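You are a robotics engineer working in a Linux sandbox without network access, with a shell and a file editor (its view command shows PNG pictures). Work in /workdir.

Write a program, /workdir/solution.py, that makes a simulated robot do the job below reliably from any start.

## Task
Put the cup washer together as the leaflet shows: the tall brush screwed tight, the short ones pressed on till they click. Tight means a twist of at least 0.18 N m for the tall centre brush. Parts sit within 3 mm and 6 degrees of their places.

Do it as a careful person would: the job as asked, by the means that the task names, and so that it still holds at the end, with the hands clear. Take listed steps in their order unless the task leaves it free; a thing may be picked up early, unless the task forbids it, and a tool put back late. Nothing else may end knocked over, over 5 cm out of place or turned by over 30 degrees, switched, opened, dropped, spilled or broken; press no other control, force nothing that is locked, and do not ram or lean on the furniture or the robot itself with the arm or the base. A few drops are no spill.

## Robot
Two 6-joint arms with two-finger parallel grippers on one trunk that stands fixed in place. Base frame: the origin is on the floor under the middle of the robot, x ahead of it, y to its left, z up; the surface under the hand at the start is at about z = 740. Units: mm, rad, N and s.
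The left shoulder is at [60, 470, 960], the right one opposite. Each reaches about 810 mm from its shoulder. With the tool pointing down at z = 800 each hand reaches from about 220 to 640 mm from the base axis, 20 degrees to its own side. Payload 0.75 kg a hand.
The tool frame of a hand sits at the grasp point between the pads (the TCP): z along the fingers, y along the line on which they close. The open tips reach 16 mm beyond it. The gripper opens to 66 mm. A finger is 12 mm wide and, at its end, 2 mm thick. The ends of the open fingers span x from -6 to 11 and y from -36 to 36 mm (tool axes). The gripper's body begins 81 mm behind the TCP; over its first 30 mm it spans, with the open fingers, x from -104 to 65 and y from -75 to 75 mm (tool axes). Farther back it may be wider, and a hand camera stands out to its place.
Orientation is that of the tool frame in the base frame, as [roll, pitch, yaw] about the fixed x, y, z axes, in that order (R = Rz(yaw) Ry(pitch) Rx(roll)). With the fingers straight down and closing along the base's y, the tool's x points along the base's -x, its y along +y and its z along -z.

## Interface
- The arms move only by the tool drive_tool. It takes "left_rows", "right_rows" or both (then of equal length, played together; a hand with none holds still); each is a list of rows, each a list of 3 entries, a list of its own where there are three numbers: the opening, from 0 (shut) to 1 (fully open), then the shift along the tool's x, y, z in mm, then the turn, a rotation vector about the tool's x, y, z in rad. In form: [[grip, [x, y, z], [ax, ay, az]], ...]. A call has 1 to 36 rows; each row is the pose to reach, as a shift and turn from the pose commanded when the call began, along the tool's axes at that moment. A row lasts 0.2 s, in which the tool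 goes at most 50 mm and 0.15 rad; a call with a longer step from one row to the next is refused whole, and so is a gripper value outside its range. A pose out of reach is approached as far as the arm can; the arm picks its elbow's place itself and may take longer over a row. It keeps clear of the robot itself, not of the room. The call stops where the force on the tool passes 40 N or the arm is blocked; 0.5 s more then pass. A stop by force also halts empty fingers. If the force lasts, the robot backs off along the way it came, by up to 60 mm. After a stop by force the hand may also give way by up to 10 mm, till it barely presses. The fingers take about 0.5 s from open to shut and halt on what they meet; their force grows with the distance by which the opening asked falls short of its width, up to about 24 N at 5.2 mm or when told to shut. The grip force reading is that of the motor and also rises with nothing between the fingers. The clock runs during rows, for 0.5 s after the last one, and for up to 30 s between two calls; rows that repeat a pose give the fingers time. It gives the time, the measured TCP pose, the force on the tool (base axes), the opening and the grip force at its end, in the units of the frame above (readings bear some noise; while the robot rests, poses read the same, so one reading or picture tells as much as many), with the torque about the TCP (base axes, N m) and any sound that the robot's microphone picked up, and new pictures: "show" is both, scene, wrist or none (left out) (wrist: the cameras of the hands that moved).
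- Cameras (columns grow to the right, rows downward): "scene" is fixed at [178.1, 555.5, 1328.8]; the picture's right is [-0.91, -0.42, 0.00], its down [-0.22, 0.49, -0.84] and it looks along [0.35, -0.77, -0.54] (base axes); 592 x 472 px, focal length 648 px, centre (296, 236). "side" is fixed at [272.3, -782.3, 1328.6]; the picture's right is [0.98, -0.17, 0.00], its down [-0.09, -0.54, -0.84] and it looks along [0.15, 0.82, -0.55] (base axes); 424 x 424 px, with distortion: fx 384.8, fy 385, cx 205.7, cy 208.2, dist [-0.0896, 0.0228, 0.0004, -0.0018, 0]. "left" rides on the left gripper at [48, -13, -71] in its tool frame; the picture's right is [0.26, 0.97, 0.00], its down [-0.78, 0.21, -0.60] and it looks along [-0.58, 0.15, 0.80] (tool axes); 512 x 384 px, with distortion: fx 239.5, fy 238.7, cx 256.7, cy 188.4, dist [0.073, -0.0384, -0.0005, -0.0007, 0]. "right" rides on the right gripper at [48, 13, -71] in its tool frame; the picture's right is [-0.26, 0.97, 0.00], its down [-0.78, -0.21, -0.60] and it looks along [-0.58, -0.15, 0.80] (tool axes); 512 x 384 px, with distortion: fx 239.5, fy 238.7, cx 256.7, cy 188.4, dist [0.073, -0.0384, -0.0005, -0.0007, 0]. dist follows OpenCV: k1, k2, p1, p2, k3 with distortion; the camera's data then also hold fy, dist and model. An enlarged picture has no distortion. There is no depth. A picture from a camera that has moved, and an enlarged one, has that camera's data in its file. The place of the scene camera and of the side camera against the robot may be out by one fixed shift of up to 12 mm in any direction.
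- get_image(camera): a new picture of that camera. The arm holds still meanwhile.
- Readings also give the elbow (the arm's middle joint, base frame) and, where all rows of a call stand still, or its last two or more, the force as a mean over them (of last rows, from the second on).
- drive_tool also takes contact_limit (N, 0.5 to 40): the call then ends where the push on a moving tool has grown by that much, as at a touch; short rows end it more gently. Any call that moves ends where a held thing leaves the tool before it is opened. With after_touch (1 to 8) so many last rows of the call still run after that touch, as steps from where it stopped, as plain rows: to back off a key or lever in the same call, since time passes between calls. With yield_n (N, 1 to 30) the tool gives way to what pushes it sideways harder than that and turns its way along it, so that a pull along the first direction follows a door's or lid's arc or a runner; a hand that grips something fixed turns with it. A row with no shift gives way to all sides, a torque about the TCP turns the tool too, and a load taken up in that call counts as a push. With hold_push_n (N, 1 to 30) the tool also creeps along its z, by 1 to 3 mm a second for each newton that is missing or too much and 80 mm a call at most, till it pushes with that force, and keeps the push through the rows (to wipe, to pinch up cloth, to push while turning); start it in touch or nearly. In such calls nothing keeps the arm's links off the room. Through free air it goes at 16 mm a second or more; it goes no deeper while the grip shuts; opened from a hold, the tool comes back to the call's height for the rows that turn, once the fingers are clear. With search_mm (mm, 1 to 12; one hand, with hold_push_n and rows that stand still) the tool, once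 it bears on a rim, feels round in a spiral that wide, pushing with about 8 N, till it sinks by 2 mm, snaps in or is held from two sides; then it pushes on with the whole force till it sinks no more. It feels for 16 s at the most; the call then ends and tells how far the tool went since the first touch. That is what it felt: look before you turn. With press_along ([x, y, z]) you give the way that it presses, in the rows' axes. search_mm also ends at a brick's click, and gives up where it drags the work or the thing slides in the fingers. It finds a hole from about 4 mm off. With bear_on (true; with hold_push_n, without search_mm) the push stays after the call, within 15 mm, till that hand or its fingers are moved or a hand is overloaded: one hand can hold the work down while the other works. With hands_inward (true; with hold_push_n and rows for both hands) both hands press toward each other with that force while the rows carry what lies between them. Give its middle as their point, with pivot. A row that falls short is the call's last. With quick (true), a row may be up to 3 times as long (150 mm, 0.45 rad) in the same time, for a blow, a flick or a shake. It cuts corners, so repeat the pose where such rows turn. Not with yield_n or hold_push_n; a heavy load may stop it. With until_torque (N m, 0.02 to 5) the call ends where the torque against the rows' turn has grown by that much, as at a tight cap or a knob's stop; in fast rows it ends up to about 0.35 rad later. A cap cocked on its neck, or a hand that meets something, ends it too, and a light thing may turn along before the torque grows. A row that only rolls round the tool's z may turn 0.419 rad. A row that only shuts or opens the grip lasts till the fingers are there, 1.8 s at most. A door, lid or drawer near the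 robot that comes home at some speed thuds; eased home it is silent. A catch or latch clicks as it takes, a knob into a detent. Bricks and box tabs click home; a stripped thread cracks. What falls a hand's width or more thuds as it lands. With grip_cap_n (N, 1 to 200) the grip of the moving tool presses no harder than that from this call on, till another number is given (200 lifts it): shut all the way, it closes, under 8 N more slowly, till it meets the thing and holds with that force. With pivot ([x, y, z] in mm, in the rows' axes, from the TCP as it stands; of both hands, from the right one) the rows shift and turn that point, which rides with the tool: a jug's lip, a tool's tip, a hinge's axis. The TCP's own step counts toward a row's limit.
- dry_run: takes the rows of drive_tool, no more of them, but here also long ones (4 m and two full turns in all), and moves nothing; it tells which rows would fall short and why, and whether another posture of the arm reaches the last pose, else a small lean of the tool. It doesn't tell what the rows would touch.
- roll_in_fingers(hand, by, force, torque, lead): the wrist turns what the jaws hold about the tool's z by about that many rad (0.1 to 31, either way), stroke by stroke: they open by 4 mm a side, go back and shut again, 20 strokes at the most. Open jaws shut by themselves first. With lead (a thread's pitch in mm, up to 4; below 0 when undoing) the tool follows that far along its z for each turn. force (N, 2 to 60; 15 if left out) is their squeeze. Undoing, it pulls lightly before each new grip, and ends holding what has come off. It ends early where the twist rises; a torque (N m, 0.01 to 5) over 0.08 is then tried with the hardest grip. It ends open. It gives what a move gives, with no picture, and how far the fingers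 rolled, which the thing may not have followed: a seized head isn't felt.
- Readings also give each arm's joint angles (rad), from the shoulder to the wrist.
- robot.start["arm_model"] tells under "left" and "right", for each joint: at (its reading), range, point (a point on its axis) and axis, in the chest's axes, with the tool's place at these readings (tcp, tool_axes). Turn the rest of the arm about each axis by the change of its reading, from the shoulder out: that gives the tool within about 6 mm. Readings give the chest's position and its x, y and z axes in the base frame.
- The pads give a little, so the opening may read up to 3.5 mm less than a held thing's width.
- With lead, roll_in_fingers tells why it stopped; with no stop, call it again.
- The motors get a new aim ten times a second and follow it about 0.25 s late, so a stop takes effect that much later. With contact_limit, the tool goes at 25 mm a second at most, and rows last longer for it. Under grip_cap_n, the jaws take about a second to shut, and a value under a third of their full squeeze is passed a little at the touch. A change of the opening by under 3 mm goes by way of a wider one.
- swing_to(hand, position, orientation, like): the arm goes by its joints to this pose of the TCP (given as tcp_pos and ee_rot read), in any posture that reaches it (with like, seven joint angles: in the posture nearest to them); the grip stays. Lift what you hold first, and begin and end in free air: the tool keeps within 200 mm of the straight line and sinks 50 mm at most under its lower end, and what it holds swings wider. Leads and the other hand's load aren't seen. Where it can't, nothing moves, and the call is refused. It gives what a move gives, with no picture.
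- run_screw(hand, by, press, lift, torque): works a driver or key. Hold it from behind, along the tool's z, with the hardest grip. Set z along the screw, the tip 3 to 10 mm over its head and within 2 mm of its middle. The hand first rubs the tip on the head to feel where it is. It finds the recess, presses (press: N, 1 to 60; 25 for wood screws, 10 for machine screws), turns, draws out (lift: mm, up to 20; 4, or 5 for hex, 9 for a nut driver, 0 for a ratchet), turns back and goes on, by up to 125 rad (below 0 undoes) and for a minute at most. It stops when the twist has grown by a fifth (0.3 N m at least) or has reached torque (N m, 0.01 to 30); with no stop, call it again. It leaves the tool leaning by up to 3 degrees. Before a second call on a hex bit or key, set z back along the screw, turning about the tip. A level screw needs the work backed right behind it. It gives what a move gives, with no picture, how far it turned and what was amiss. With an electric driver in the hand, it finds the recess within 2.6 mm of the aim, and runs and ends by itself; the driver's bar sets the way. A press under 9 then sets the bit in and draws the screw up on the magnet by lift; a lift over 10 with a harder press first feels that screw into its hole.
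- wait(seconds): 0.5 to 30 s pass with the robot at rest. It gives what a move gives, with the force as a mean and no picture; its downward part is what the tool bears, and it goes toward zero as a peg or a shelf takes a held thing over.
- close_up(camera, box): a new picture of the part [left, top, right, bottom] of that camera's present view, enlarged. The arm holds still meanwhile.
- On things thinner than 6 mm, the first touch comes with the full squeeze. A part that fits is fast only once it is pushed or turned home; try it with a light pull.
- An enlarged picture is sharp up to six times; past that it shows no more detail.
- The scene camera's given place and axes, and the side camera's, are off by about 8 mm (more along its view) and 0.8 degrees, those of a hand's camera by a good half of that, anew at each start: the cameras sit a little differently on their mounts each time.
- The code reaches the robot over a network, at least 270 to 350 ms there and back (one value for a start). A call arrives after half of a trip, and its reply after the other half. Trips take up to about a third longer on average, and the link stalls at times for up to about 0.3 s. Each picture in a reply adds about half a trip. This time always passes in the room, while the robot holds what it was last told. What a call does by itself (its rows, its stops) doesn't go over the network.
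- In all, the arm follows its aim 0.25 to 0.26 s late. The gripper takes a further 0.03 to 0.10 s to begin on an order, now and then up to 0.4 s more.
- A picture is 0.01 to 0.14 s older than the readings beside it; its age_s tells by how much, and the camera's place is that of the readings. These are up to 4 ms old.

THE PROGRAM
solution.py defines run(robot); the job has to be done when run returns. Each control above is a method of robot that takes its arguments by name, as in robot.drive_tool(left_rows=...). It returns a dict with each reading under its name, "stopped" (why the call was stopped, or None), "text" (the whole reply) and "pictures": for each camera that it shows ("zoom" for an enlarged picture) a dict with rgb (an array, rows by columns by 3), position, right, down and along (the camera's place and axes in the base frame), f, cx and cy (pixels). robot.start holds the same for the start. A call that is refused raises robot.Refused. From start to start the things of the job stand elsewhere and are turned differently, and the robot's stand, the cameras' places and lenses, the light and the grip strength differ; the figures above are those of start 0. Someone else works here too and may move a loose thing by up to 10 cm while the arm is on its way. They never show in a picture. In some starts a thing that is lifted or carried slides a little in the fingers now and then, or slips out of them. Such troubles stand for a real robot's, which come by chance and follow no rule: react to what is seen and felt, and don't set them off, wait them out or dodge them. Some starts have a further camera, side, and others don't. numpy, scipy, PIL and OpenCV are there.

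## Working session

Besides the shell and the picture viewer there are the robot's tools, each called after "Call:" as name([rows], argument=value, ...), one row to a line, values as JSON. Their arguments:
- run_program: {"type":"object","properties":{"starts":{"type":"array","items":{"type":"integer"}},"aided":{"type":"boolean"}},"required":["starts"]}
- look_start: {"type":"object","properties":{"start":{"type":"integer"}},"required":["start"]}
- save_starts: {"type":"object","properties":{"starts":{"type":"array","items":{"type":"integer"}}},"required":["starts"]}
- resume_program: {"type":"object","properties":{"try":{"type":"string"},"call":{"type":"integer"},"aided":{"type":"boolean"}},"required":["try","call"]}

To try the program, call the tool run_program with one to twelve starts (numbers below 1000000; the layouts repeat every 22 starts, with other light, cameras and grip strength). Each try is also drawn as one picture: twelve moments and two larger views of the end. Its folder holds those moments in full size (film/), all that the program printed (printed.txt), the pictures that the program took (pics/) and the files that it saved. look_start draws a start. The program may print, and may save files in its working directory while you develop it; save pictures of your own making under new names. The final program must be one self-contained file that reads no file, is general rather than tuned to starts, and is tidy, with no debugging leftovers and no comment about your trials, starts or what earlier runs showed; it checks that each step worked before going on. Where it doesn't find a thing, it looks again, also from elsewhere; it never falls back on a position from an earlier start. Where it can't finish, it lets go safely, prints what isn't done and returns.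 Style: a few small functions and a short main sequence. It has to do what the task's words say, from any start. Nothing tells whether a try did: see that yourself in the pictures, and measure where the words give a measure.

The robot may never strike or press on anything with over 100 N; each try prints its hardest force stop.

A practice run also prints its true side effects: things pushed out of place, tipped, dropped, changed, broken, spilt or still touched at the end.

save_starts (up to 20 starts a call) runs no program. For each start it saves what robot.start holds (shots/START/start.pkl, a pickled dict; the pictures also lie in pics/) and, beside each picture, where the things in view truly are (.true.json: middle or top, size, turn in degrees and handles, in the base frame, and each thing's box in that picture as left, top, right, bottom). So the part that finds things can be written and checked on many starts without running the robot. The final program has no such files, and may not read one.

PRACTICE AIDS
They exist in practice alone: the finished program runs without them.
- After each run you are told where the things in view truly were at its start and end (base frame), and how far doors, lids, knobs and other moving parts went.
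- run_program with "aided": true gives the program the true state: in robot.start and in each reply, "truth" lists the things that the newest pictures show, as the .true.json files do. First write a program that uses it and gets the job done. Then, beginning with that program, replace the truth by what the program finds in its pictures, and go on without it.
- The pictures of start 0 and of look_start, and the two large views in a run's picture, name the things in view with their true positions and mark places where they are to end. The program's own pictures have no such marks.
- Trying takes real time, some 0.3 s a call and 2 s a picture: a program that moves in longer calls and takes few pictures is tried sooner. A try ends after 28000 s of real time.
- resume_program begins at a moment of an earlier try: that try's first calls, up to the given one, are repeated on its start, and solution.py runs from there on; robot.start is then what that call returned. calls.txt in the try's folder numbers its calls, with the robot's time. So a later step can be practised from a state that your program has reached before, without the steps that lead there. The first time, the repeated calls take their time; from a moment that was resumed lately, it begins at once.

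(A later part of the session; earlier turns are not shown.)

```bash
cd /workdir && cat dev/p1_arm.py
```

```text
"""Assemble the cup washer: pan, tall brush, four short brushes, tie ring."""
from collections import namedtuple
from contextlib import suppress
from functools import lru_cache
from itertools import product

import cv2
import numpy as np
from numpy.linalg import inv, norm
from scipy import ndimage
from scipy.spatial.transform import Rotation

TABLE = 740.0
X, Y, Z = np.eye(3)


class Trouble(Exception):
    """A step that cannot be carried out."""


# ---------------------------------------------------------------- geometry

def rot(vector):
    return cv2.Rodrigues(np.asarray(vector, float))[0]


def pose(point, axes=np.eye(3)):
    T = np.eye(4)
    T[:3, :3], T[:3, 3] = axes, point
    return T


def twist(T):
    return np.r_[T[:3, 3], cv2.Rodrigues(T[:3, :3].copy())[0][:, 0]]


def nudge(x):
    return pose(x[:3], rot(x[3:]))


def spin(angle):
    return pose(0, rot(angle * Z))


def raised(T, height):
    return pose(height * Z) @ T


def apply(T, points):
    return points @ T[:3, :3].T + T[:3, 3]


def lean(heading, tilt, roll=0.0):
    """Tool axes with the fingers tilted from straight down toward a heading."""
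    return rot(heading * Z) @ rot((np.pi - tilt) * Y) @ rot(roll * Z)


class Unknown:
    """Corrections that the pictures determine, with their expected spread."""

    def __init__(self, spread):
        self.spread = np.array(spread, float)
        self.x = np.zeros(len(spread))


# -------------------------------------------------------------------- arms

AXES = np.array([Z, Y, Y, Z, Y, Z])
LINKS = np.array([0 * Z, [59.5, 0, 300], 300 * Z, 0 * Z, 0 * Z, 199.7 * Z])
STIFFNESS = np.array([100, 300, 400, 60, 110, 14])  # N m per rad


class Arm(Unknown):
    """One arm; its unknowns are joint offsets, joint flex and the camera's seat."""

    def __init__(self, robot, name):
        super().__init__([.03, .02, .03, .05, .04, .05] + [.02, .03, .1, .1] + [4] * 3 + [.006] * 3)
        self.robot, self.name, self.reply, self.grip = robot, name, robot.start, 1.0
        self.shoulder = np.add(robot.start["arm_model"][name]["point"][1], robot.start["chest position"])
        self.side = np.sign(self.shoulder[1])
        self.mount = pose([48, -13 * self.side, -71], rot((np.pi / 2 - .26 * self.side) * Z) @ rot(-.64 * X))
        self.command, self.heard, self.casts = self.joints(), "", []

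    def chain(self, q):
        """The tool's pose, and how it moves (m/rad) as each joint turns."""
        R, points, axes = np.eye(3), [self.shoulder], []
        for axis, link, angle in zip(AXES, LINKS, q):
            R = R @ rot(axis * angle)
            axes.append(R @ axis)
            points.append(points[-1] + R @ link)
        return pose(points[-1], R), np.cross(axes, points[-1] - points[:-1]) / 1000

    def solve(self, T):
        """Joint angles for a pose; out of reach, the elbow stays all but straight."""
        wrist = apply(T, -LINKS[5]) - self.shoulder
        upper, fore, crook = norm(LINKS[1]), norm(LINKS[2]), np.arctan2(*LINKS[1, ::2])
        bend = np.arccos(np.clip((wrist @ wrist - upper**2 - fore**2) / (2 * upper * fore), -1, .98))
        waist = np.arctan2(wrist[1], wrist[0])
        lift = np.arctan2(norm(wrist[:2]), wrist[2]) - np.arctan2(fore * np.sin(bend), upper + fore * np.cos(bend))
        M = (rot(waist * Z) @ rot((lift + bend) * Y)).T @ T[:3, :3]
        return np.array([waist, lift - crook, bend + crook, np.arctan2(M[1, 2], M[0, 2]),
                         np.arccos(np.clip(M[2, 2], -1, 1)), np.arctan2(M[2, 1], -M[2, 0])])

    def reaches(self, T):
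        q = self.solve(T)
        return np.all((q > [-2.5, -.8, .52, -2.2, .25, -2.85]) & (q < [2.5, 1.16, 2.6, 2.2, 2.08, 2.85]))

    def reading(self):
        turn = Rotation.from_euler("xyz", self.reply[self.name + "_ee_rot"])
        return pose(self.reply[self.name + "_tcp_pos"], turn.as_matrix())

    def joints(self):
        return self.solve(self.reading())

    def width(self):
        return self.reply[self.name + "_width"]

    def error(self, q, x):
        return x[:6] + np.r_[0, x[6:10], 0] * (-self.chain(q)[1][:, 2] - [0, .5, .3, 0, 0, 0])

    def eye(self, q, x):
        return self.chain(q + self.error(q, x))[0] @ self.mount @ nudge(x[10:])

    def hand(self):
        q = self.joints()
        return self.chain(q + self.error(q, self.x))[0]

    def aim(self, T):
        """The joint readings at which the hand truly has this pose."""
        q = self.solve(T)
        return q - self.error(q - self.x[:6], self.x)

    def heading(self, point):
        return np.arctan2(point[1] - self.shoulder[1], point[0] - self.shoulder[0])

    def slack(self, q):
        """Sag of each joint under its command, and the half width of its friction band."""
        lever = -self.chain(q)[1][:, 2]
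        load = np.array([1, lever[1] - lever[2], lever[2] - lever[4], lever[4]])
        sag = [0, load @ [-1, 61, 48, 18], 22 * load[2], 23 * lever[3], 23 * lever[4], 0]
        return np.array(sag) / 1000, np.array([2.3, load @ [10, 29, 17, 2], 5, 2.5, 3, 2.5]) / 1000

    def send(self, path, **options):
        for part in np.array_split(path, -(-len(path) // 20)):
            base = inv(self.chain(self.command)[0])
            steps = [twist(base @ self.chain(q)[0]).tolist() for q in part]
            rows = [[self.grip, step[:3], step[3:]] for step in steps]
            self.reply = self.robot.drive_tool(**{self.name + "_rows": rows}, **options)
            self.heard += self.reply["text"].partition("heard:")[2]
            self.command = part[-1]
            if self.reply["stopped"] or "out of reach" in self.reply["text"]:
                self.command = self.easy()
                raise Trouble(self.reply["stopped"] or "a pose is out of reach")

    def way(self, start, end, step):
        """Poses from one to another, on an arc about the shoulder."""
        first, last = self.solve(start), self.solve(end)
        a, b = (complex(*(M[:2, 3] - self.shoulder[:2])) for M in (start, end))
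        count = int(max(norm((end - start)[:3, 3]) / step, np.abs(last - first).sum() / .125))
        for s in np.linspace(0, 1, count + 2):
            arc = a * (b / a)**s + complex(*self.shoulder[:2])
            point = arc.real, arc.imag, start[2, 3] + s * (end - start)[2, 3]
            yield pose(point, self.chain(first + s * (last - first))[0][:3, :3])

    def go(self, T, step, bias=0.0):
        """Go to a pose, each joint led by its friction, and rest there unstrained."""
        way, path = [self.aim(M) for M in self.way(self.hand(), T, step)], []
        for before, q in zip(way, way[1:]):
            sag, friction = self.slack(q)
            lead = friction * np.clip((q - before) * (len(way) - 1) / .0015, -1, 1)**3 - sag + bias
            path += [q + lead] if path else [before + lead, q + lead]
        self.send(path + [path[-1], q - sag + bias])

    def feel(self, T, back, distances, give=5.0):
        """Near a pose in small steps from the side `back`; how far short the hand stays."""
        bias = 0
        for distance in distances:
            goal = pose(distance * back) @ T
            self.go(goal, 3, bias)
            short = (self.hand() - T)[:3, 3] @ back
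            if short - distance > give:
                break
            if short - distance < 3:
                bias += .5 * (self.aim(goal) - self.joints())
        return short

    def strain(self, force):
        """How far beyond their places the joints are to be sent for the hand to exert a force."""
        return self.chain(self.joints())[1] @ force / STIFFNESS

    def easy(self):
        """The command under which the arm stays where it is and exerts nothing."""
        return self.joints() - self.slack(self.joints())[0]

    def relax(self):
        self.send([self.easy()])

    def press(self, newtons):
        """Bear straight down, and go on doing so more lightly."""
        strain = self.strain(-newtons * Z)
        strain += self.slack(self.joints())[1] * np.tanh(strain / .004)
        self.send([self.easy() + share * strain for share in (.3, .55, .75, .9, 1, 1, 1, .6)])

    def swing(self, T):
        """Go to a pose by the joints; unlike rows, this leaves no doubt about the command."""
        q = self.aim(T)
        q -= self.slack(q)[0]
        goal = self.chain(q)[0]
        like = np.insert(q * np.where(AXES[:, 2], -self.side, 1), 2, 0)
        self.reply = self.robot.swing_to(hand=self.name, position=goal[:3, 3].tolist(), like=like.tolist(),
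                                         orientation=Rotation.from_matrix(goal[:3, :3]).as_euler("xyz").tolist())
        self.command = q

    def jaws(self, width, **options):
        self.grip = width / 66
        self.send([self.command] * 2, **options)

    def rest_pose(self):
        point = self.shoulder + [300, 20 * self.side, 100]
        return pose(point, lean(self.heading(point), .2))

    def leaning(self, point, angle):
        """A turn that leans the tool away from the shoulder, which lengthens the reach."""
        return rot(-angle * rot(self.heading(point) * Z) @ Y)

    def aloft(self, T, height):
        """The pose lifted to at least a height, and leaned about a point below it as far as the reach needs."""
        pivot = np.r_[T[:2, 3], max(T[2, 3], height) - 120]
        poses = [pose(pivot, self.leaning(pivot, angle)) @ pose(120 * Z, T[:3, :3]) for angle in np.arange(0, .7, .02)]
        return next((M for M in poses if self.solve(M)[2] > .5), poses[-1])

    def viewpoint(self, point, swerve, tilt, roll, nearest):
        """A pose above all the parts from which the camera sees a point past the fingers."""
        for angle, distance in product(np.arange(0, 1, .06), range(nearest, nearest + 200, 15)):
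            R = self.leaning(point, angle) @ lean(self.heading(point) + self.side * swerve, tilt, self.side * roll)
            T = pose(point - R @ apply(self.mount, distance * np.array([0, -.4, .917])), R)
            if apply(T, hand_points(66))[:, 2].min() > TABLE + 195 and self.reaches(T):
                return T
```

```bash
cd /workdir && cat dev/p2_see.py
```

```text
# ------------------------------------------------------------------- parts

NOTHING, BLUE, METAL, DARK, DARK_BRISTLE, PALE_BRISTLE, HOLE = range(7)
NAMES = {"foot": "foot", "pan": "splash pan", "tall": "tall brush", "short": "short brush", "ring": "tie ring"}
PINS = np.array([[54, 0], [0, 54], [-54, 0], [0, -54]])

# Each part is a set of upright tubes: x, y, inner radius, outer radius, bottom, top, material.
SHAPES = {kind: np.array(tubes, float) for kind, tubes in {
    "foot": [(0, 0, 0, 85, 13.5, 14, METAL), (0, 0, 0, 83, 13.6, 16, METAL), (0, 0, 0, 3.8, 16, 32.5, METAL)]
    + [(*p, 0, 5, 16, 35, METAL) for p in PINS] + [(*p, 0, 3, 30, 37, METAL) for p in PINS],
    "pan": [(0, 0, 76, 80, 0, 18, BLUE), (0, 0, 0, 76, 0, 4, BLUE)] + [(*p, 0, 6, 0, 4, HOLE) for p in [*PINS, (0, 0)]],
    "ring": [(0, 0, 50.8, 56.8, 0, 12, BLUE)]
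    + [(*p, 7.5, 11.5, 0, 12, BLUE) for p in PINS] + [(*p, 0, 7.5, 0, 12, HOLE) for p in PINS],
    "tall": [(0, 0, 0, 12, 0, 20, BLUE), (0, 0, 0, 26, 18, 120, PALE_BRISTLE),
             (0, 0, 0, 13.7, 125, 145.5, BLUE), (0, 0, 0, 12.2, 140, 147, BLUE)],
    "short": [(0, 0, 0, 11, 0, 24, DARK), (0, 0, 0, 18.5, 24, 88, DARK_BRISTLE), (0, 0, 0, 10, 92, 96, DARK),
              (0, 0, 0, 6.5, 96, 113.3, DARK), (0, 0, 0, 3.8, 110, 116, DARK)],
}.items()}

# How far a part may be from where it is first taken to be: along and about its x, y and z.
FLAT = 20, 20, .3, .003, .003, .2
UPRIGHT = 20, 20, 6, .005, .005, .01
ANYHOW = 20, 20, 20, .2, .2, .2
SETTLED = 3, 3, .5, .003, .003, .01
IN_HAND = (2, 2, 2, .02, .02, .02), (1, 1, 1, .003, .003, .003)


class Part(Unknown):
    """A part; its unknowns are how it is shifted and turned from where it was taken to be."""

    def __init__(self, kind, T, spread=FLAT, tubes=None):
        self.kind, self.tubes = kind, SHAPES[kind] if tubes is None else tubes
        self.put(T, spread)

    def put(self, T, spread):
        super().__init__(spread)
        self.guess = T

    @property
    def T(self):
        return self.guess @ nudge(self.x)

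    @property
    def middle(self):
        return apply(self.T, self.tubes[:, 5].max() / 2 * Z)

    @property
    def lying(self):
        return self.T[2, 2] < .8

    @property
    def radius(self):
        return (norm(self.tubes[:, :2], axis=1) + self.tubes[:, 3]).max()

    def rims(self):
        """Points round the ends of its tubes, in its own frame."""
        return np.array([[x + r * np.cos(a), y + r * np.sin(a), z] for x, y, _, r, *ends, _ in self.tubes
                         for z in ends for a in np.arange(0, 6.2, min(1, 12 / r))])

    def distance(self, points):
        """How far each point is from the part, its hollows counted as solid."""
        p = apply(inv(self.T), points)[..., None, :]
        x, y, _, radius, low, high, _ = self.tubes.T
        return np.maximum(np.hypot(p[..., 0] - x, p[..., 1] - y) - radius, np.maximum(low - p[..., 2], p[..., 2] - high)).min(-1)

    def gap(self, points):
        """How far each point is from the part, as seen from above."""
        spine = apply(self.T, np.linspace(.15, .85, 4)[:, None] * self.tubes[:, 5].max() * Z)
        return norm(points[..., None, :2] - spine[:, :2], axis=-1).min(-1) - self.radius


def finger_points(width, side):
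    """Points on one finger, in the tool frame."""
    z = np.linspace(16, -81, 13)
    rear, front, depth = (np.interp(-z, [-16, 0, 45, 81], sizes)
                          for sizes in ([-6, -7, -14, -20], [6, 8, 17, 22], [2, 9, 33, 42]))
    return np.vstack([np.c_[x, side * (width / 2 + y), z] for x in (rear, 0 * z, front) for y in (0 * z, depth / 2, depth)])


@lru_cache
def hand_points(width):
    """Points on the fingers, the gripper's body with its camera, and the wrist."""
    body = product(np.linspace(-104, 70, 13), np.linspace(-75, 75, 11), (-78, -115))
    wrist = product((-45, 0, 45), (-45, 0, 45), (-150, -190, -230))
    return np.vstack([finger_points(width, -1), finger_points(width, 1), *body, *wrist])


def tube_span(origin, rays, radius):
    a = (rays[..., :2]**2).sum(-1) + 1e-12
    b = (origin * rays[..., :2]).sum(-1)
    square = b * b - a * ((origin**2).sum(-1) - radius**2)
    root = np.sqrt(np.where(square > 0, square, np.nan))
    return (-b - root) / a, (-b + root) / a


def cast(origin, rays, parts):
    """Depth and material of the first part that each ray meets."""
    depth, material = np.full(len(rays), np.inf), np.zeros(len(rays), int)
    for part in parts:
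        tubes, o, d = part.tubes, apply(inv(part.T), origin), (rays @ part.T[:3, :3])[:, None]
        ends = (tubes[:, 4:6].T[:, None] - o[2]) / (d[..., 2] + 1e-12)
        enter, leave = tube_span(o[:2] - tubes[:, :2], d, tubes[:, 3])
        enter, leave = np.maximum(enter, ends.min(0)), np.minimum(leave, ends.max(0))
        bore_in, bore_out = tube_span(o[:2] - tubes[:, :2], d, tubes[:, 2])
        hit = np.where((bore_in < enter) & (enter < bore_out), bore_out, enter)
        for k in np.flatnonzero(tubes[:, 6] == HOLE):
            hit = np.where((enter[:, [k]] - 1e-6 < hit) & (hit < leave[:, [k]]), leave[:, [k]], hit)
        hit = np.where((0 < hit) & (hit < leave - 1e-6), hit, np.inf)
        material = np.where(hit.min(1) < depth, tubes[hit.argmin(1), 6].astype(int), material)
        depth = np.minimum(depth, hit.min(1))
    return depth, material


def outline(part, view):
    """Points on a part's rims and flanks, in its own frame, and the edges' directions there."""
    eye, rows = apply(inv(part.T), view.T[:3, 3]), []
    for x, y, inner, outer, low, high, material in part.tubes:
        step = np.clip(5 * norm(eye - [x, y, high]) / view.f, outer / 20, outer / 3)
        for r, z in product({inner, outer} - {0}, (low, high)):
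            a = np.arange(0, 2 * np.pi, step / r)
            rows.append(np.c_[x + r * np.cos(a), y + r * np.sin(a), z + 0 * a, -np.sin(a), np.cos(a), 0 * a])
        away = np.hypot(eye[0] - x, eye[1] - y)
        for side in (-1, 1) if away > outer and material != HOLE else ():
            a = np.arctan2(eye[1] - y, eye[0] - x) + side * np.arccos(outer / away)
            rows += [[x + outer * np.cos(a), y + outer * np.sin(a), z, *Z] for z in np.arange(low, high - 2, 1.5 * step)]
    return np.hsplit(np.vstack(rows), 2)


# ---------------------------------------------------------------- pictures

Edges = namedtuple("Edges", "points pixels normal strength share sought", defaults=(None,) * 3)


def sample(image, pixels):
    flat = pixels.astype(np.float32).reshape(len(pixels), -1, 2)
    return np.float32(cv2.remap(image, flat, None, cv2.INTER_LINEAR)).reshape(pixels.shape[:-1] + image.shape[2:])


def shades(rgb):
    """How blue, how green (the table), how light a grey and how dark a colour is, each from 0 to 1."""
    r, g, b = np.moveaxis(np.log(rgb + np.float32(4)), -1, 0)
    light, tinge = (r + g + b) / 3, g - (r + b) / 2
    blue = np.clip((b - r - tinge - .15) / .25, 0, 1)
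    green = np.clip((np.minimum(tinge, g - r) - .06) / .08, 0, 1) * (1 - blue)
    grey = 1 - blue - green
    return blue, green, grey * np.clip((light - 3.3) / .3, 0, 1), grey * np.clip((4.9 - light) / 1.4, 0, 1)


def balanced(rgb, casts):
    """The picture without its camera's colour cast, of which the green table gives one more sample."""
    logs = np.log(rgb[(rgb.min(2) > 55) & (rgb.max(2) < 230)][::7] + 4.0)
    hues = logs - logs.mean(1, keepdims=True)
    if (hues[:, 1] > .05).sum() > 1000:
        casts.append(np.median(hues[hues[:, 1] > .05], 0) - [-.055, .11, -.055])
    return np.uint8(np.clip(rgb / np.exp(np.median(casts or [0], 0)), 0, 255).round())


class View(Unknown):
    """A hand camera's picture, optionally enlarged about a ball in space."""

    def __init__(self, arm, centre=None, radius=0):
        super().__init__([.4] * 3 + [.0015] * 3)
        self.arm, self.q, self.edges = arm, arm.joints(), {}
        self.place()
        self.sway = np.array([twist(self.back @ arm.eye(self.q, arm.x + d)) for d in np.diag(arm.spread / 10)]).T
        self.sway /= arm.spread / 10
        picture = arm.robot.close_up(camera=arm.name, box=self.box(centre, radius))["pictures"]["zoom"]
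        self.f, self.centre = picture["f"], np.array([picture["cx"], picture["cy"]]) - .5
        self.rgb = balanced(cv2.GaussianBlur(np.float32(picture["rgb"]), (0, 0), .8), arm.casts)
        self.open = np.ones(self.rgb.shape[:2], np.uint8)
        for side in (-1, 1):
            corners = apply(inv(arm.mount @ nudge(arm.x[10:])), finger_points(arm.width(), side))
            cv2.fillConvexPoly(self.open, cv2.convexHull(np.int32(self.pixels(corners))), 0)
        self.open = cv2.erode(self.open, np.ones((9, 9)))

    def box(self, centre, radius):
        lens = self.arm.robot.start["pictures"][self.arm.name]
        size = np.array(lens["rgb"].shape[1::-1])
        if centre is None:
            return [0, 0, *size.tolist()]
        x, y, z = apply(self.back, centre)
        half = size / 2 * np.clip(2 * radius * lens["f"] / z / size[1], .25, 1)
        middle = np.clip(np.array([x, y]) / z * lens["f"] + size / 2, half, size - half)
        return np.r_[middle - half, middle + half].round().tolist()

    def place(self):
        self.T = self.arm.eye(self.q, self.arm.x) @ nudge(self.x)
        self.back = inv(self.T)

    def pixels(self, points):
        return points[..., :2] / np.maximum(points[..., 2:], 3) * self.f + self.centre

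    def rays(self, pixels):
        return np.c_[(pixels - self.centre) / self.f, np.ones(len(pixels))] @ self.T[:3, :3].T

    def shades_at(self, points):
        """The shades seen toward points in space, and whether each point is in sight."""
        pixels = self.pixels(apply(self.back, points))
        return shades(sample(self.rgb, pixels)), sample(self.open, pixels)


def visible_edges(view, part, parts, creases):
    """Outline points in sight: their pixels, outward normals, and the materials before and behind."""
    points, along = outline(part, view)
    seen = apply(view.back @ part.T, points)
    pixels = view.pixels(seen)
    normal = (view.pixels(apply(view.back @ part.T, points + .01 * along)) - pixels)[:, ::-1] * [1, -1] + 1e-12
    normal /= norm(normal, axis=1)[:, None]
    hair = normal * .05 * view.f / seen[:, 2:]
    (near, fore), (far, back) = (cast(view.T[:3, 3], view.rays(pixels + s * hair), parts) for s in (-1, 1))
    flip = far < near
    normal[flip] *= -1
    fore, back = np.where(flip, [back, fore], [fore, back])
    sharp = np.where(fore == back, creases & (fore < DARK), (fore <= DARK) | (fore == DARK_BRISTLE) & (back < DARK))
    keep = (np.abs(np.minimum(near, far) - seen[:, 2]) < 4) & sharp & (sample(view.open, pixels) > 0)
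    return [a[keep] for a in (points, pixels, normal, fore, back)]


def likeness(rgb, fore, back):
    """How well the colours 3 px before and behind each step of a line suit an edge's materials."""
    blue, green, grey, dark = shades(rgb)
    inner, outer, neutral = np.s_[:, :-6], np.s_[:, 6:], 1 - blue - green
    change = np.log((rgb[inner] + 4) / (rgb[outer] + 4))
    fore, back = fore[:, None], back[:, None]
    return np.select(
        [(fore == BLUE) & (back == BLUE), fore == BLUE, fore == DARK_BRISTLE, back == BLUE,
         (fore == METAL) & (back == NOTHING), back == DARK_BRISTLE, fore == DARK],
        [blue[inner] * blue[outer], (blue[inner] - blue[outer]) * np.maximum(green + grey, back > BLUE)[outer],
         dark[inner] - dark[outer], blue[outer] - blue[inner], green[outer] - green[inner],
         neutral[inner] * np.minimum(2 * change.mean(2), 1),
         np.minimum(neutral, (210 - rgb[..., 1]) / 80)[inner] * np.minimum(2 * norm(change, axis=2), 1)],
        neutral[inner])


def match(view, part, parts, reach):
    """Seek the part's edges in a picture, up to reach (mm) from where they are expected."""
    points, pixels, normal, fore, back = visible_edges(view, part, parts, reach <= 3)
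    view.edges.pop(part, None)
    if len(points) < 8:
        return
    span = max(2, reach * view.f / norm(part.middle - view.T[:3, 3]))
    steps = np.arange(-int(span) - 4, int(span) + 5)
    line = pixels[:, None] + steps[:, None] * normal[:, None]
    rgb = sum(sample(view.rgb, line + normal[:, None, ::-1] * [s, -s]) for s in (-1.5, 0, 1.5)) / 3
    sight = sample(view.open, line)
    fits = likeness(rgb, fore, back) * sight[:, :-6] * sight[:, 6:]
    slope = norm(rgb[:, 2:] - rgb[:, :-2], axis=2)
    left, peak, right = slope[:, 1:-3], slope[:, 2:-2], slope[:, 3:-1]
    score = fits * (fits > .25) * (peak >= left) * (peak > right) * (peak > 4) * np.sqrt(peak)
    best = np.arange(len(line)), (score * np.exp(-.5 * (steps[3:-3] / span)**2)).argmax(1)
    shift = steps[3:-3] + .5 * (right - left) / np.maximum(2 * peak - left - right, 1e-6)
    share = (fore != back) * np.where(fore == DARK_BRISTLE, .5, 1)
    edges = points, pixels + shift[best][:, None] * normal, normal, score[best], share
    view.edges[part] = Edges(*(a[score[best] > 0] for a in edges), share.sum())


def misfit(view, part):
    """Pixel errors of the matched edges, and how they change with the arm, the view and the part."""
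    points, pixels, normal = view.edges[part][:3]
    M = view.back @ part.T
    seen = apply(M, points)
    pull = np.c_[normal, -(normal * seen[:, :2]).sum(1) / seen[:, 2]] * view.f / seen[:, 2:]
    by_view, local = -np.c_[pull, np.cross(seen, pull)], pull @ M[:3, :3]
    slopes = {view.arm: by_view @ view.sway, view: by_view, part: np.c_[local, np.cross(points, local)]}
    return ((view.pixels(seen) - pixels) * normal).sum(1), slopes


def adjust(tolerances, free):
    """One robust least-squares step on the free unknowns; tolerances gives each view's, in pixels."""
    ends = np.cumsum([len(u.x) for u in free])
    slots = {u: np.arange(end - len(u.x), end) for u, end in zip(free, ends)}
    x, spread = np.concatenate([u.x for u in free]), np.concatenate([u.spread for u in free])
    prior = 1 / (spread**2 + x**2 / 9)
    H, g = np.diag(prior), prior * x
    for view, tolerance in tolerances.items():
        for part in view.edges:
            error, slopes = misfit(view, part)
            used = [u for u in slopes if u in slots]
            if used:
                J, at = np.hstack([slopes[u] for u in used]), np.concatenate([slots[u] for u in used])
                weight = (30 if view.edges[part].strength is None else .25) / (tolerance + error**2 / tolerance)**2
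                H[np.ix_(at, at)] += J.T @ (J * weight[:, None])
                g[at] += J.T @ (weight * error)
    step = np.linalg.solve(H, -g)
    for u in free:
        u.x += step[slots[u]]
    for view in tolerances:
        view.place()


def fit(views, parts, others=(), reaches=(8, 5, 3, 1.5), also=(), earlier=()):
    """Draw parts, and any further unknowns, onto their edges in the views."""
    for reach in reaches:
        for view, part in product(views, parts):
            match(view, part, [*parts, *others], reach)
        for share in (1, .6, .35):
            tolerances = {view: max(.5, share * reach * view.f / 250) for view in views}
            adjust({**dict.fromkeys(earlier, .5), **tolerances}, [*parts, *also])


def support(views, part):
    """The share of a part's outline that the views bear out."""
    hits, asked = 2, 10
    for view in (view for view in views if part in view.edges):
        error = misfit(view, part)[0] * norm(part.middle - view.T[:3, 3]) / view.f
        hits, asked = hits + np.exp(-error**2 / 2) @ view.edges[part].share, asked + view.edges[part].sought
    return hits / asked


# ----------------------------------------------------------- finding things

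CELL, LAYERS = 4, np.arange(0, 176, 8)
GRID = np.mgrid[160:840:CELL, -520:400:CELL, 0:1][..., 0].transpose(1, 2, 0) + TABLE * Z


def lookup(table_map, points):
    cells = np.rint((points - GRID[0, 0])[..., :2] / CELL).astype(int).clip(0, np.subtract(table_map.shape, 1))
    return table_map[cells[..., 0], cells[..., 1]]


def overhead(views, height):
    """Mean shades that the views see at a height over each cell of the table, and how many see it."""
    total, count = 0, 0
    for view in views:
        seen, sight = view.shades_at(GRID + height * Z)
        total, count = total + seen * sight, count + np.float32(sight)
    return np.float32(total / np.maximum(count, 1)), count


def band_mean(image, known, inner, outer, unseen):
    """The image's mean over a ring about each cell; cells out of sight count as the unseen value."""
    r = CELL * np.hypot(*np.mgrid[-26:27, -26:27])
    kernel = np.float32((inner <= r) & (r <= outer))
    return cv2.filter2D(np.where(known, image, np.float32(unseen)), -1, kernel / kernel.sum())


def spot_flat(views, kind):
    """The likeliest place of the foot, the pan or the ring, and its score from 0 to 1."""
    (blue, green, _, _), count = overhead(views, {"foot": 15, "pan": 12, "ring": 8}[kind])
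    known = count > 0
    if kind == "foot":
        score = (1 - band_mean(blue + green, known, 0, 80, .7))**4 * band_mean(blue + green, known, 90, 104, .2)
    elif kind == "pan":
        score = band_mean(blue, known, 0, 78, .3) - band_mean(1 - green, known, 86, 100, .5) / 2
    else:
        score = band_mean(blue, known, 50, 58, .2) - band_mean(1 - green, known, 0, 38, .5)
    return GRID[np.unravel_index(score.argmax(), score.shape)], score.max()


def carve(views):
    """For each cell, the height above which the bare table shows through in at least two views."""
    space, votes = GRID + LAYERS[:, None, None, None] * Z, 0
    for view in views:
        bare = cv2.erode(np.uint8(cv2.blur(shades(view.rgb)[1], (3, 3)) > .6) * view.open, np.ones((7, 7)))
        votes = votes + np.array([sample(bare, layer) for layer in view.pixels(apply(view.back, space))])
    clear = ndimage.binary_opening(votes >= 2, np.ones((1, 3, 3)))
    return 8.0 * (~np.maximum.accumulate(clear)).sum(0)


def spot_brushes(volume, relief, kind):
    """Likely poses of a kind of brush: first standing, then lying."""
    blue, green, _, dark = volume
    body, blue = (ndimage.gaussian_filter(v, (0, 1.3, 1.3)) for v in (dark if kind == "short" else 1 - blue - green, blue))
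    mark = body**3 if kind == "short" else blue
    mark = np.maximum(mark - ndimage.gaussian_filter(mark, (0, 7, 7)), 0)
    on_table = ndimage.distance_transform_edt(relief > 0) * CELL < 40
    length, radius = SHAPES[kind][:, [5, 3]].max(0)
    marked = (-.2, 0, .2) if kind == "short" else (-.43, .43, .43)
    lying = [pose((radius + 35 * np.cos(tilt)) * Z, rot(heading * Z) @ rot(tilt * Y))
             for heading in np.arange(24) * np.pi / 12 for tilt in (1.25, 1.57)]

    def along(volume, T, shares):
        steps = np.rint(apply(T, np.outer(shares, length * Z)) / [-CELL, -CELL, 8]).astype(int)
        return np.prod([np.roll(volume[z], (x, y), (0, 1)) + .05 for x, y, z in steps], 0)

    for poses in ([pose((length / 2 + 4) * Z)], lying):
        scores = np.array([on_table * along(body, T, (-.2, .2)) * along(mark, T, marked) for T in poses])
        for _ in range(9 if kind == "short" else 3):
            k, *cell = np.unravel_index(scores.argmax(), scores.shape)
            T = pose(GRID[tuple(cell)]) @ poses[k] @ pose(-length / 2 * Z)
            yield T
            scores[:, Part(kind, T).gap(GRID) < 12] = 0


def contrast(views, kind, poses):
    """For each pose of a brush, how much more like it the pictures are just within its outline than just outside."""
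    tubes, length = SHAPES[kind], SHAPES[kind][:, 5].max()
    pairs = [(z, z, side * r * (1 - d), side * r * (1 + d), material) for *_, r, low, high, material in tubes
             for z, side, d in product(np.linspace(low + 4, high - 3, 4), (-1, 1), (.25, .5)) if high - low > 10]
    pairs += [(z + inward * d, z - inward * d, t, t, tubes[0, 6])
              for (z, inward), d, t in product(((0, 1), (length, -1)), (3, 6), (-3, 3))]
    z, t, material = np.hsplit(np.array(pairs), [2, 4])
    origin, axis, total, count = poses[:, None, None, :3, 3], poses[:, None, None, :3, 2], 0, 10
    for view in views:
        ray = origin + axis * length / 2 - view.T[:3, 3]
        across = np.cross(axis, ray) / norm(ray, axis=-1, keepdims=True)
        sine = norm(across, axis=-1, keepdims=True)
        (blue, green, _, dark), sight = view.shades_at(origin + axis * z[..., None] + across / sine * t[..., None])
        like = np.select([material == BLUE, material == DARK_BRISTLE, material == DARK],
                         [blue, dark, np.minimum(1 - blue - green, .5 + dark)], 1 - blue - green)
        weight = sight.min(-1) * sine[..., 0, 0]**3
        total, count = total + (like @ [1, -1] * weight).sum(1), count + weight.sum(1)
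    return total / count


def sift(views, kind, T):
    """The pose near T at which a lying brush stands out best, by a narrowing random search."""
    half, chance = pose(SHAPES[kind][:, 5].max() / 2 * Z), np.random.default_rng(0)
    best = [T @ half] * 10
    for spread in np.outer(np.geomspace(9, .7, 12), [1, 1, 1, .03, .03, 0]):
        poses = np.array([*best, *(M @ nudge(chance.normal(0, spread)) for M in best for _ in range(20))])
        scores = contrast(views, kind, poses @ inv(half)) * (poses[:, 2, 3] > TABLE + 17)
        best = poses[scores.argsort()[-10:]]
    x, y, z = best[-1][:3, 2]
    return pose(best[-1][:3, 3], lean(np.arctan2(y, x), np.arccos(-z))) @ inv(half)


def find_turn(views, part, others):
    """The part turned about its axis to where its holes or pins match the pictures best."""
    angles, scores = np.linspace(0, np.pi / 2, 18, endpoint=False), np.zeros(18)
    for view in [view for view in views if view.edges.pop(part, None)]:
        for k, angle in enumerate(angles):
            turned = Part(part.kind, part.T @ spin(angle), FLAT, part.tubes)
            match(view, turned, [turned, *others], 3)
            if turned in view.edges:
                edges = view.edges.pop(turned)
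                scores[k] += edges.strength[norm(edges.points[:, None, :2] - PINS, axis=2).min(1) < 12].sum()
    phase = np.angle(np.maximum(scores - scores.mean(), 0) @ np.exp(4j * angles))
    return Part(part.kind, part.T @ spin(phase / 4), part.spread, part.tubes)


def calibrate(arms, views):
    """Learn the arms' errors from how the pan and the ring appear in many views."""
    marks = []
    for kind in ("pan", "ring"):
        spots = {view: place for view in views for place, score in [spot_flat([view], kind)] if score > .55}
        if spots:
            marks.append(Part(kind, pose(np.median(list(spots.values()), 0)), [50, 50, .3, .003, .003, .2]))
        for view, place in spots.items():
            pixel = view.pixels(apply(view.back, place + 10 * Z))
            view.edges[marks[-1]] = Edges(np.array([10 * Z] * 2), np.array([pixel] * 2), np.eye(2))
    for tolerance in (40, 30, 20, 12, 8, 6, 6):
        adjust(dict.fromkeys(views, tolerance), marks + arms)
    fit(views, marks, reaches=(12, 8, 5), also=arms + views)
    marks = [find_turn(views, mark, ()) for mark in marks]
    fit(views, marks, also=arms + views)
    marks += find_flat(views, "foot", SHAPES["foot"], marks)
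    fit(views, marks, reaches=(4, 3, 1.5), also=arms + views)


def find_flat(views, kind, tubes, others):
    """The foot with all that is on it, the pan or the ring, as a list of one part or none."""
    place, _ = spot_flat(views, "pan" if kind == "foot" and BLUE in tubes[:, 6] else kind)
    for spread in (FLAT, ANYHOW):
        part = Part(kind, pose(place), spread, tubes)
        fit(views, [part], others, (14, 10, 6))
        T = find_turn(views, part, others).T
        turned = [Part(kind, T @ spin(k * np.pi / 2), spread, tubes) for k in range(4 if DARK in tubes[:, 6] else 1)]
        for part in turned:
            fit(views, [part], others)
        part = max(turned, key=lambda part: support(views, part))
        if support(views, part) > .25:
            return [part]
    return []


def find_brushes(views, kind, count, guesses, others):
    """The brushes whose outlines the views bear out best."""
    found, end_for_end = {}, pose(SHAPES[kind][:, 5].max() * Z, rot(np.pi * X))
    for T in guesses:
        sure = [part for part in found if found[part] > .32]
        if len(sure) == count:
            break
        for M in [T] if T[2, 2] > .8 else [T, T @ end_for_end]:
            part = Part(kind, M, UPRIGHT) if T[2, 2] > .8 else Part(kind, sift(views, kind, M), ANYHOW)
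            fit(views, [part], [*others, *sure], (3, 2, 1.5) if part.lying else (12, 8, 5, 3, 1.5))
            score, rivals = support(views, part), [other for other in found if other.distance(part.middle) < 12]
            if score > max([.22, *map(found.get, rivals)]) and all(other.distance(part.middle) > 2 for other in others):
                found = {other: found[other] for other in found if other not in rivals} | {part: score}
    return sorted(found, key=found.get, reverse=True)[:count]
```

```bash
cd /workdir && cat dev/p3_cell.py
```

```text
# ---------------------------------------------------------- handling things

# Where the fingers take a part: from its axis, their tips' height on it, its width there, their opening.
Grip = namedtuple("Grip", "radius height width opening tilts")
TILTS = 0, .15, .3, .45, .6, .8, 1
GRIPS = {"foot": Grip(0, 20, 7.2, 30, (.6, .8)), "pan": Grip(78, 6, 2.2, 24, TILTS), "ring": Grip(53.8, 2, 5, 26, TILTS),
         "tall": Grip(0, 127, 26.2, 48, TILTS), "short": Grip(0, 99.5, 11.6, 32, TILTS)}
ACROSS = .8, 1, 1.25, 1.57, 1.9, 2.15, 2.35
BRISTLE_GRIPS = {"tall": Grip(0, 62, 52, 66, ACROSS), "short": Grip(0, 48, 38, 58, ACROSS)}

# Points on the table that each arm looks at (y toward its own side), and the tool's swerve, tilt and roll.
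SURVEY = [(320, 250, -.4, .35, 0), (450, 250, -1.1, .45, 0), (650, 250, -1, .4, 0), (690, 150, 0, .2, .8),
          (560, 140, -1.2, .3, 0), (420, 100, -1.2, .45, 0), (290, 130, -.7, .25, 0), (330, 20, .9, .3, 0),
          (370, -40, 0, .1, -1.2), (370, -140, 0, .3, -2.2), (350, -100, -.7, .5, -1), (500, -140, 0, .5, 0),
          (400, -10, 0, .6, .3), (560, -80, 0, .3, 1), (520, 60, 0, .1, 2), (370, -10, 0, .15, 1.5)]
CLOSE_LOOKS = [(-.9, .35, 0), (0, .3, 0), (.9, .35, 0)]

Plan = namedtuple("Plan", "effort arm part grip hold goal")


def holds(grip):
    """The hand's poses on a part, in the part's frame."""
    tilts = {side * tilt for tilt in grip.tilts for side in ((1, -1) if grip.radius else (1,))}
    for tilt, roll in product(sorted(tilts), (0, np.pi)):
        contact = grip.radius, 0, grip.height + 9 * abs(np.cos(tilt)) + 6 * abs(np.sin(tilt))
        yield spin(np.pi / 4) @ pose(contact, lean(np.pi / 2, tilt, roll)) @ pose(-7 * Z)


class Cell:
    """The two arms, of which one is at work at a time, and what is known of the table."""

    def __init__(self, robot):
        self.arms = [Arm(robot, name) for name in ("left", "right")]
        self.arm, self.held, self.calibrated, self.mishaps = None, None, False, (Trouble, robot.Refused)
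        self.washer, self.loose, self.relief = None, [], np.zeros(GRID.shape[:2])
        self.stock = ["pan", "ring", "tall"] + ["short"] * 4

    def others(self, *parts):
        return [other for other in [self.washer, *self.loose] if other and other not in parts]

    def use(self, arm):
        if self.arm is None:
            for each in self.arms:
                each.swing(each.rest_pose())
        elif self.arm is not arm:
            self.travel(self.arm.rest_pose())
        self.arm = arm

    def survey(self, shift):
        """Look the whole table over with both hands and find every part."""
        views = []
        for arm in self.arms:
            self.use(arm)
            self.travel(arm.rest_pose())
            arm.swing(arm.rest_pose())
            arm.jaws(66)
            for x, y, *angles in SURVEY:
                views += self.look(np.array([x, arm.side * (y + 40) - 40, TABLE]) + shift, angles, 300)
        if not self.calibrated:
            calibrate(self.arms, views)
        self.find_parts(views)
        self.calibrated = True

    def look(self, point, angles, distance, radius=None):
        T = self.arm.viewpoint(point, *angles, distance)
        if T is None:
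            return []
        self.travel(T)
        return [View(self.arm, point if radius else None, radius)]

    def find_parts(self, views):
        volume, relief = np.stack([overhead(views, height)[0] for height in LAYERS], 1), carve(views)
        found = find_flat(views, "foot", self.washer.tubes if self.washer else SHAPES["foot"], [])
        for kind in dict.fromkeys(self.stock):
            if kind in BRISTLE_GRIPS:
                found += find_brushes(views, kind, self.stock.count(kind), spot_brushes(volume, relief, kind), found)
            else:
                found += find_flat(views, kind, SHAPES[kind], found)
        if len(found) <= len(self.stock):
            raise Trouble("of the parts I find only: " + ", ".join(part.kind for part in found))
        for part in found:
            under = part.gap(GRID) < 14
            relief[under] = relief[under].clip(0, 0 if part.lying else 8 * (part.T[2, 3] > TABLE + 4))
        self.washer, *self.loose = found
        self.relief = relief.clip(0, ndimage.grey_opening(relief, 6).clip(24))

    def refit(self, views, parts, reaches=(6, 4, 2, 1.2), least=.22):
        fit(views, parts, self.others(*parts), reaches)
        for part in parts:
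            if support(views, part) < least:
                raise Trouble(f"the {NAMES[part.kind]} is not where it should be")

    def inspect(self, part):
        """Close pictures of a part from several sides."""
        self.travel(self.arm.aloft(self.arm.hand(), TABLE + 215))
        self.arm.jaws(66)
        return [view for angles in CLOSE_LOOKS for view in self.look(part.middle, angles, 200, 115)]

    def clearance(self, points, part):
        return min((other.distance(points).min() for other in self.others(part)), default=np.inf)

    def effort(self, arm, T, part, opening):
        """How awkward a pose of the hand on a part is; infinite if out of reach or obstructed."""
        poses = T, raised(T, 40), T @ pose(-45 * Z)
        if T[2, 2] > -.45 or not all(map(arm.reaches, poses)):
            return np.inf
        points, q = np.vstack([apply(M, hand_points(opening)) for M in poses]), arm.solve(T)
        gap, buried = self.clearance(points, part), points[:, 2] < TABLE + lookup(self.relief, points)
        if gap < 3 or points[:, 2].min() < TABLE + .5:
            return np.inf
        return np.arccos(min(1, -T[2, 2])) + .3 * abs(q[3]) + .05 * abs(q[5]) + .1 / q[2] + 2 / gap + .1 * buried.sum()**.5

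    def easiest(self, arm, part, hold, poses, opening):
        """The least effort over poses of a part and turns that leave it alike, with that pose and turn."""
        turns = [spin(a) for a in np.linspace(0, 2 * np.pi, 4 if GRIPS[part.kind].radius else 16, endpoint=False)]
        choices = ((self.effort(arm, T @ turn @ hold, part, opening), T, turn) for T, turn in product(poses, turns))
        return min(choices, key=lambda choice: choice[0], default=(np.inf, None, None))

    def plan(self, parts, goals, grips=GRIPS):
        """The easiest way to bring one of these like parts to one of the goals, if there is any."""
        grip, best = grips[parts[0].kind], None
        for arm, hold in product(self.arms, holds(grip)):
            picks = {part: self.easiest(arm, part, hold, [part.T], grip.opening) for part in parts}
            part = min(picks, key=lambda part: picks[part][0])
            (first, _, turn), limit = picks[part], best.effort if best else np.inf
            if first < limit:
                second, goal, last_turn = self.easiest(arm, part, hold, goals, grip.width + 12)
                if first + second < limit:
                    best = Plan(first + second, arm, part, grip, turn @ hold, goal @ last_turn @ turn.T)
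        return best

    def room(self):
        """For each cell, how far it is to the table's edge or to anything that is no part."""
        return ndimage.distance_transform_edt(self.relief == 0) * CELL

    def free_spots(self, part, radius, keep_off):
        """Well separated places on the bare table with this much room, the handiest first."""
        gaps = [other.gap(GRID) for other in [*self.others(part), *keep_off]]
        spare = np.min([self.room(), *gaps], 0) - radius
        reach = sum(norm(GRID - arm.shoulder, axis=2) for arm in self.arms)
        score = np.where(spare > 8, 6 * spare.clip(0, 25) - reach, -np.inf)
        for _ in range(10):
            if score.max() > -np.inf:
                spot = GRID[np.unravel_index(score.argmax(), score.shape)]
                score[norm(GRID - spot, axis=2) < 60] = -np.inf
                yield spot

    def resting_places(self, part, swerves, keep_off=()):
        """Poses for a part on the bare table: upright, or lying with its top these angles off the way to an arm."""
        half = part.tubes[:, 5].max() / 2
        if swerves:
            choices = product(self.free_spots(part, half, keep_off), self.arms, swerves)
            return [pose(spot + part.radius * Z, lean(arm.heading(spot) + swerve, -np.pi / 2)) @ pose(-half * Z)
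                    for spot, arm, swerve in choices]
        return [pose(spot) @ spin(angle) for spot in self.free_spots(part, max(part.radius, 35), keep_off)
                for angle in ((0,) if part.kind in BRISTLE_GRIPS else (0, .8))]

    def travel(self, T):
        """Go to a pose over all that is in the way; a load is carried no higher than it must be."""
        arm, here, heights = self.arm, self.arm.hand(), [TABLE + 215]
        if self.held:
            heights = np.arange(max(here[2, 3], T[2, 3]), TABLE + 360, 15)
        for height in heights:
            up, over = arm.aloft(here, height), arm.aloft(T, height)
            if not self.held or all(map(self.passes, arm.way(up, over, 20))):
                break
        for M in (up, over, T):
            if M is T or min(norm(M - T), norm(M - arm.hand())) > 8:
                arm.go(M, 20 if self.held else 33)
                self.check_hold()

    def passes(self, T):
        part = self.held.part
        points = apply(T, np.vstack([hand_points(self.held.grip.width), apply(inv(self.held.hold), part.rims())]))
        return min(self.clearance(points, part), (points[:, 2] - TABLE - lookup(self.relief, points)).min()) > 15

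    def loaded(self):
        return self.held and self.arm.width() > .45 * self.held.grip.width

    def check_hold(self):
        if self.held and not self.loaded():
            raise Trouble(f"the {NAMES[self.held.part.kind]} is not in the fingers")

    def close_in(self, part, hold, opening):
        """Bring the open fingers round a part, looking at it afresh on the way."""
        arm = self.arm
        self.travel(arm.aloft(part.T @ hold @ pose(-45 * Z), TABLE + 215))
        arm.jaws(opening)
        for distance in (45, 25):
            arm.go(part.T @ hold @ pose(-distance * Z), 20)
            part.put(part.T, SETTLED)
            self.refit([View(arm, part.middle, 85)], [part])
        T = part.T @ hold
        if arm.feel(T, -T[:3, 2], (14, 4, 0, 0)) > 4:
            raise Trouble(f"the fingers do not get round the {NAMES[part.kind]}")
        arm.relax()

    def grasp(self, plan):
        self.use(plan.arm)
        self.close_in(plan.part, plan.hold, plan.grip.opening)
        slip = twist(inv(plan.part.T @ plan.hold) @ self.arm.hand()) * [1, 0, 1, 0, 1, 0]
        self.arm.jaws(0, grip_cap_n=200)
        if abs(self.arm.width() - plan.grip.width) > 2.5 + plan.grip.width / 10:
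            raise Trouble(f"the fingers have no proper hold of the {NAMES[plan.part.kind]}")
        self.held = plan._replace(hold=plan.hold @ nudge(slip))
        self.check_hold()

    def pick(self, plan):
        self.grasp(plan)
        self.arm.go(raised(self.arm.hand(), 40), 5)
        self.check_hold()

    def release(self):
        arm, self.held = self.arm, None
        arm.jaws(min(66, max(arm.width(), 0) + 12))
        arm.go(arm.hand() @ pose(-45 * Z), 6)

    def set_down(self, goal):
        part, T = self.held.part, goal @ self.held.hold
        self.travel(raised(T, 30))
        short = self.arm.feel(T, Z, (20, 10, *range(9, -16, -3)), give=4)
        if short > 14:
            self.relief[Part(part.kind, goal).gap(GRID) < 0] += short
            raise Trouble(f"there is something under the {NAMES[part.kind]}")
        self.arm.relax()
        self.release()
        part.put(goal, ANYHOW if goal[2, 2] < .8 else FLAT)

    def let_go(self):
        """Put down what the hand holds, and get it clear."""
        self.held = self.held if self.loaded() else None
        if self.held and self.held.part is not self.washer:
            _, arm, part, grip, hold, _ = self.held
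            places = self.resting_places(part, (-2.5, -.5, 1.5) if grip.tilts is ACROSS else ())
            effort, place, turn = self.easiest(arm, part, hold, places, grip.width + 12)
            self.set_down(place @ turn if effort < np.inf else part.T)
        elif self.arm and self.arm.hand()[2, 3] < TABLE + 190:
            self.arm.relax()
            self.release()
```

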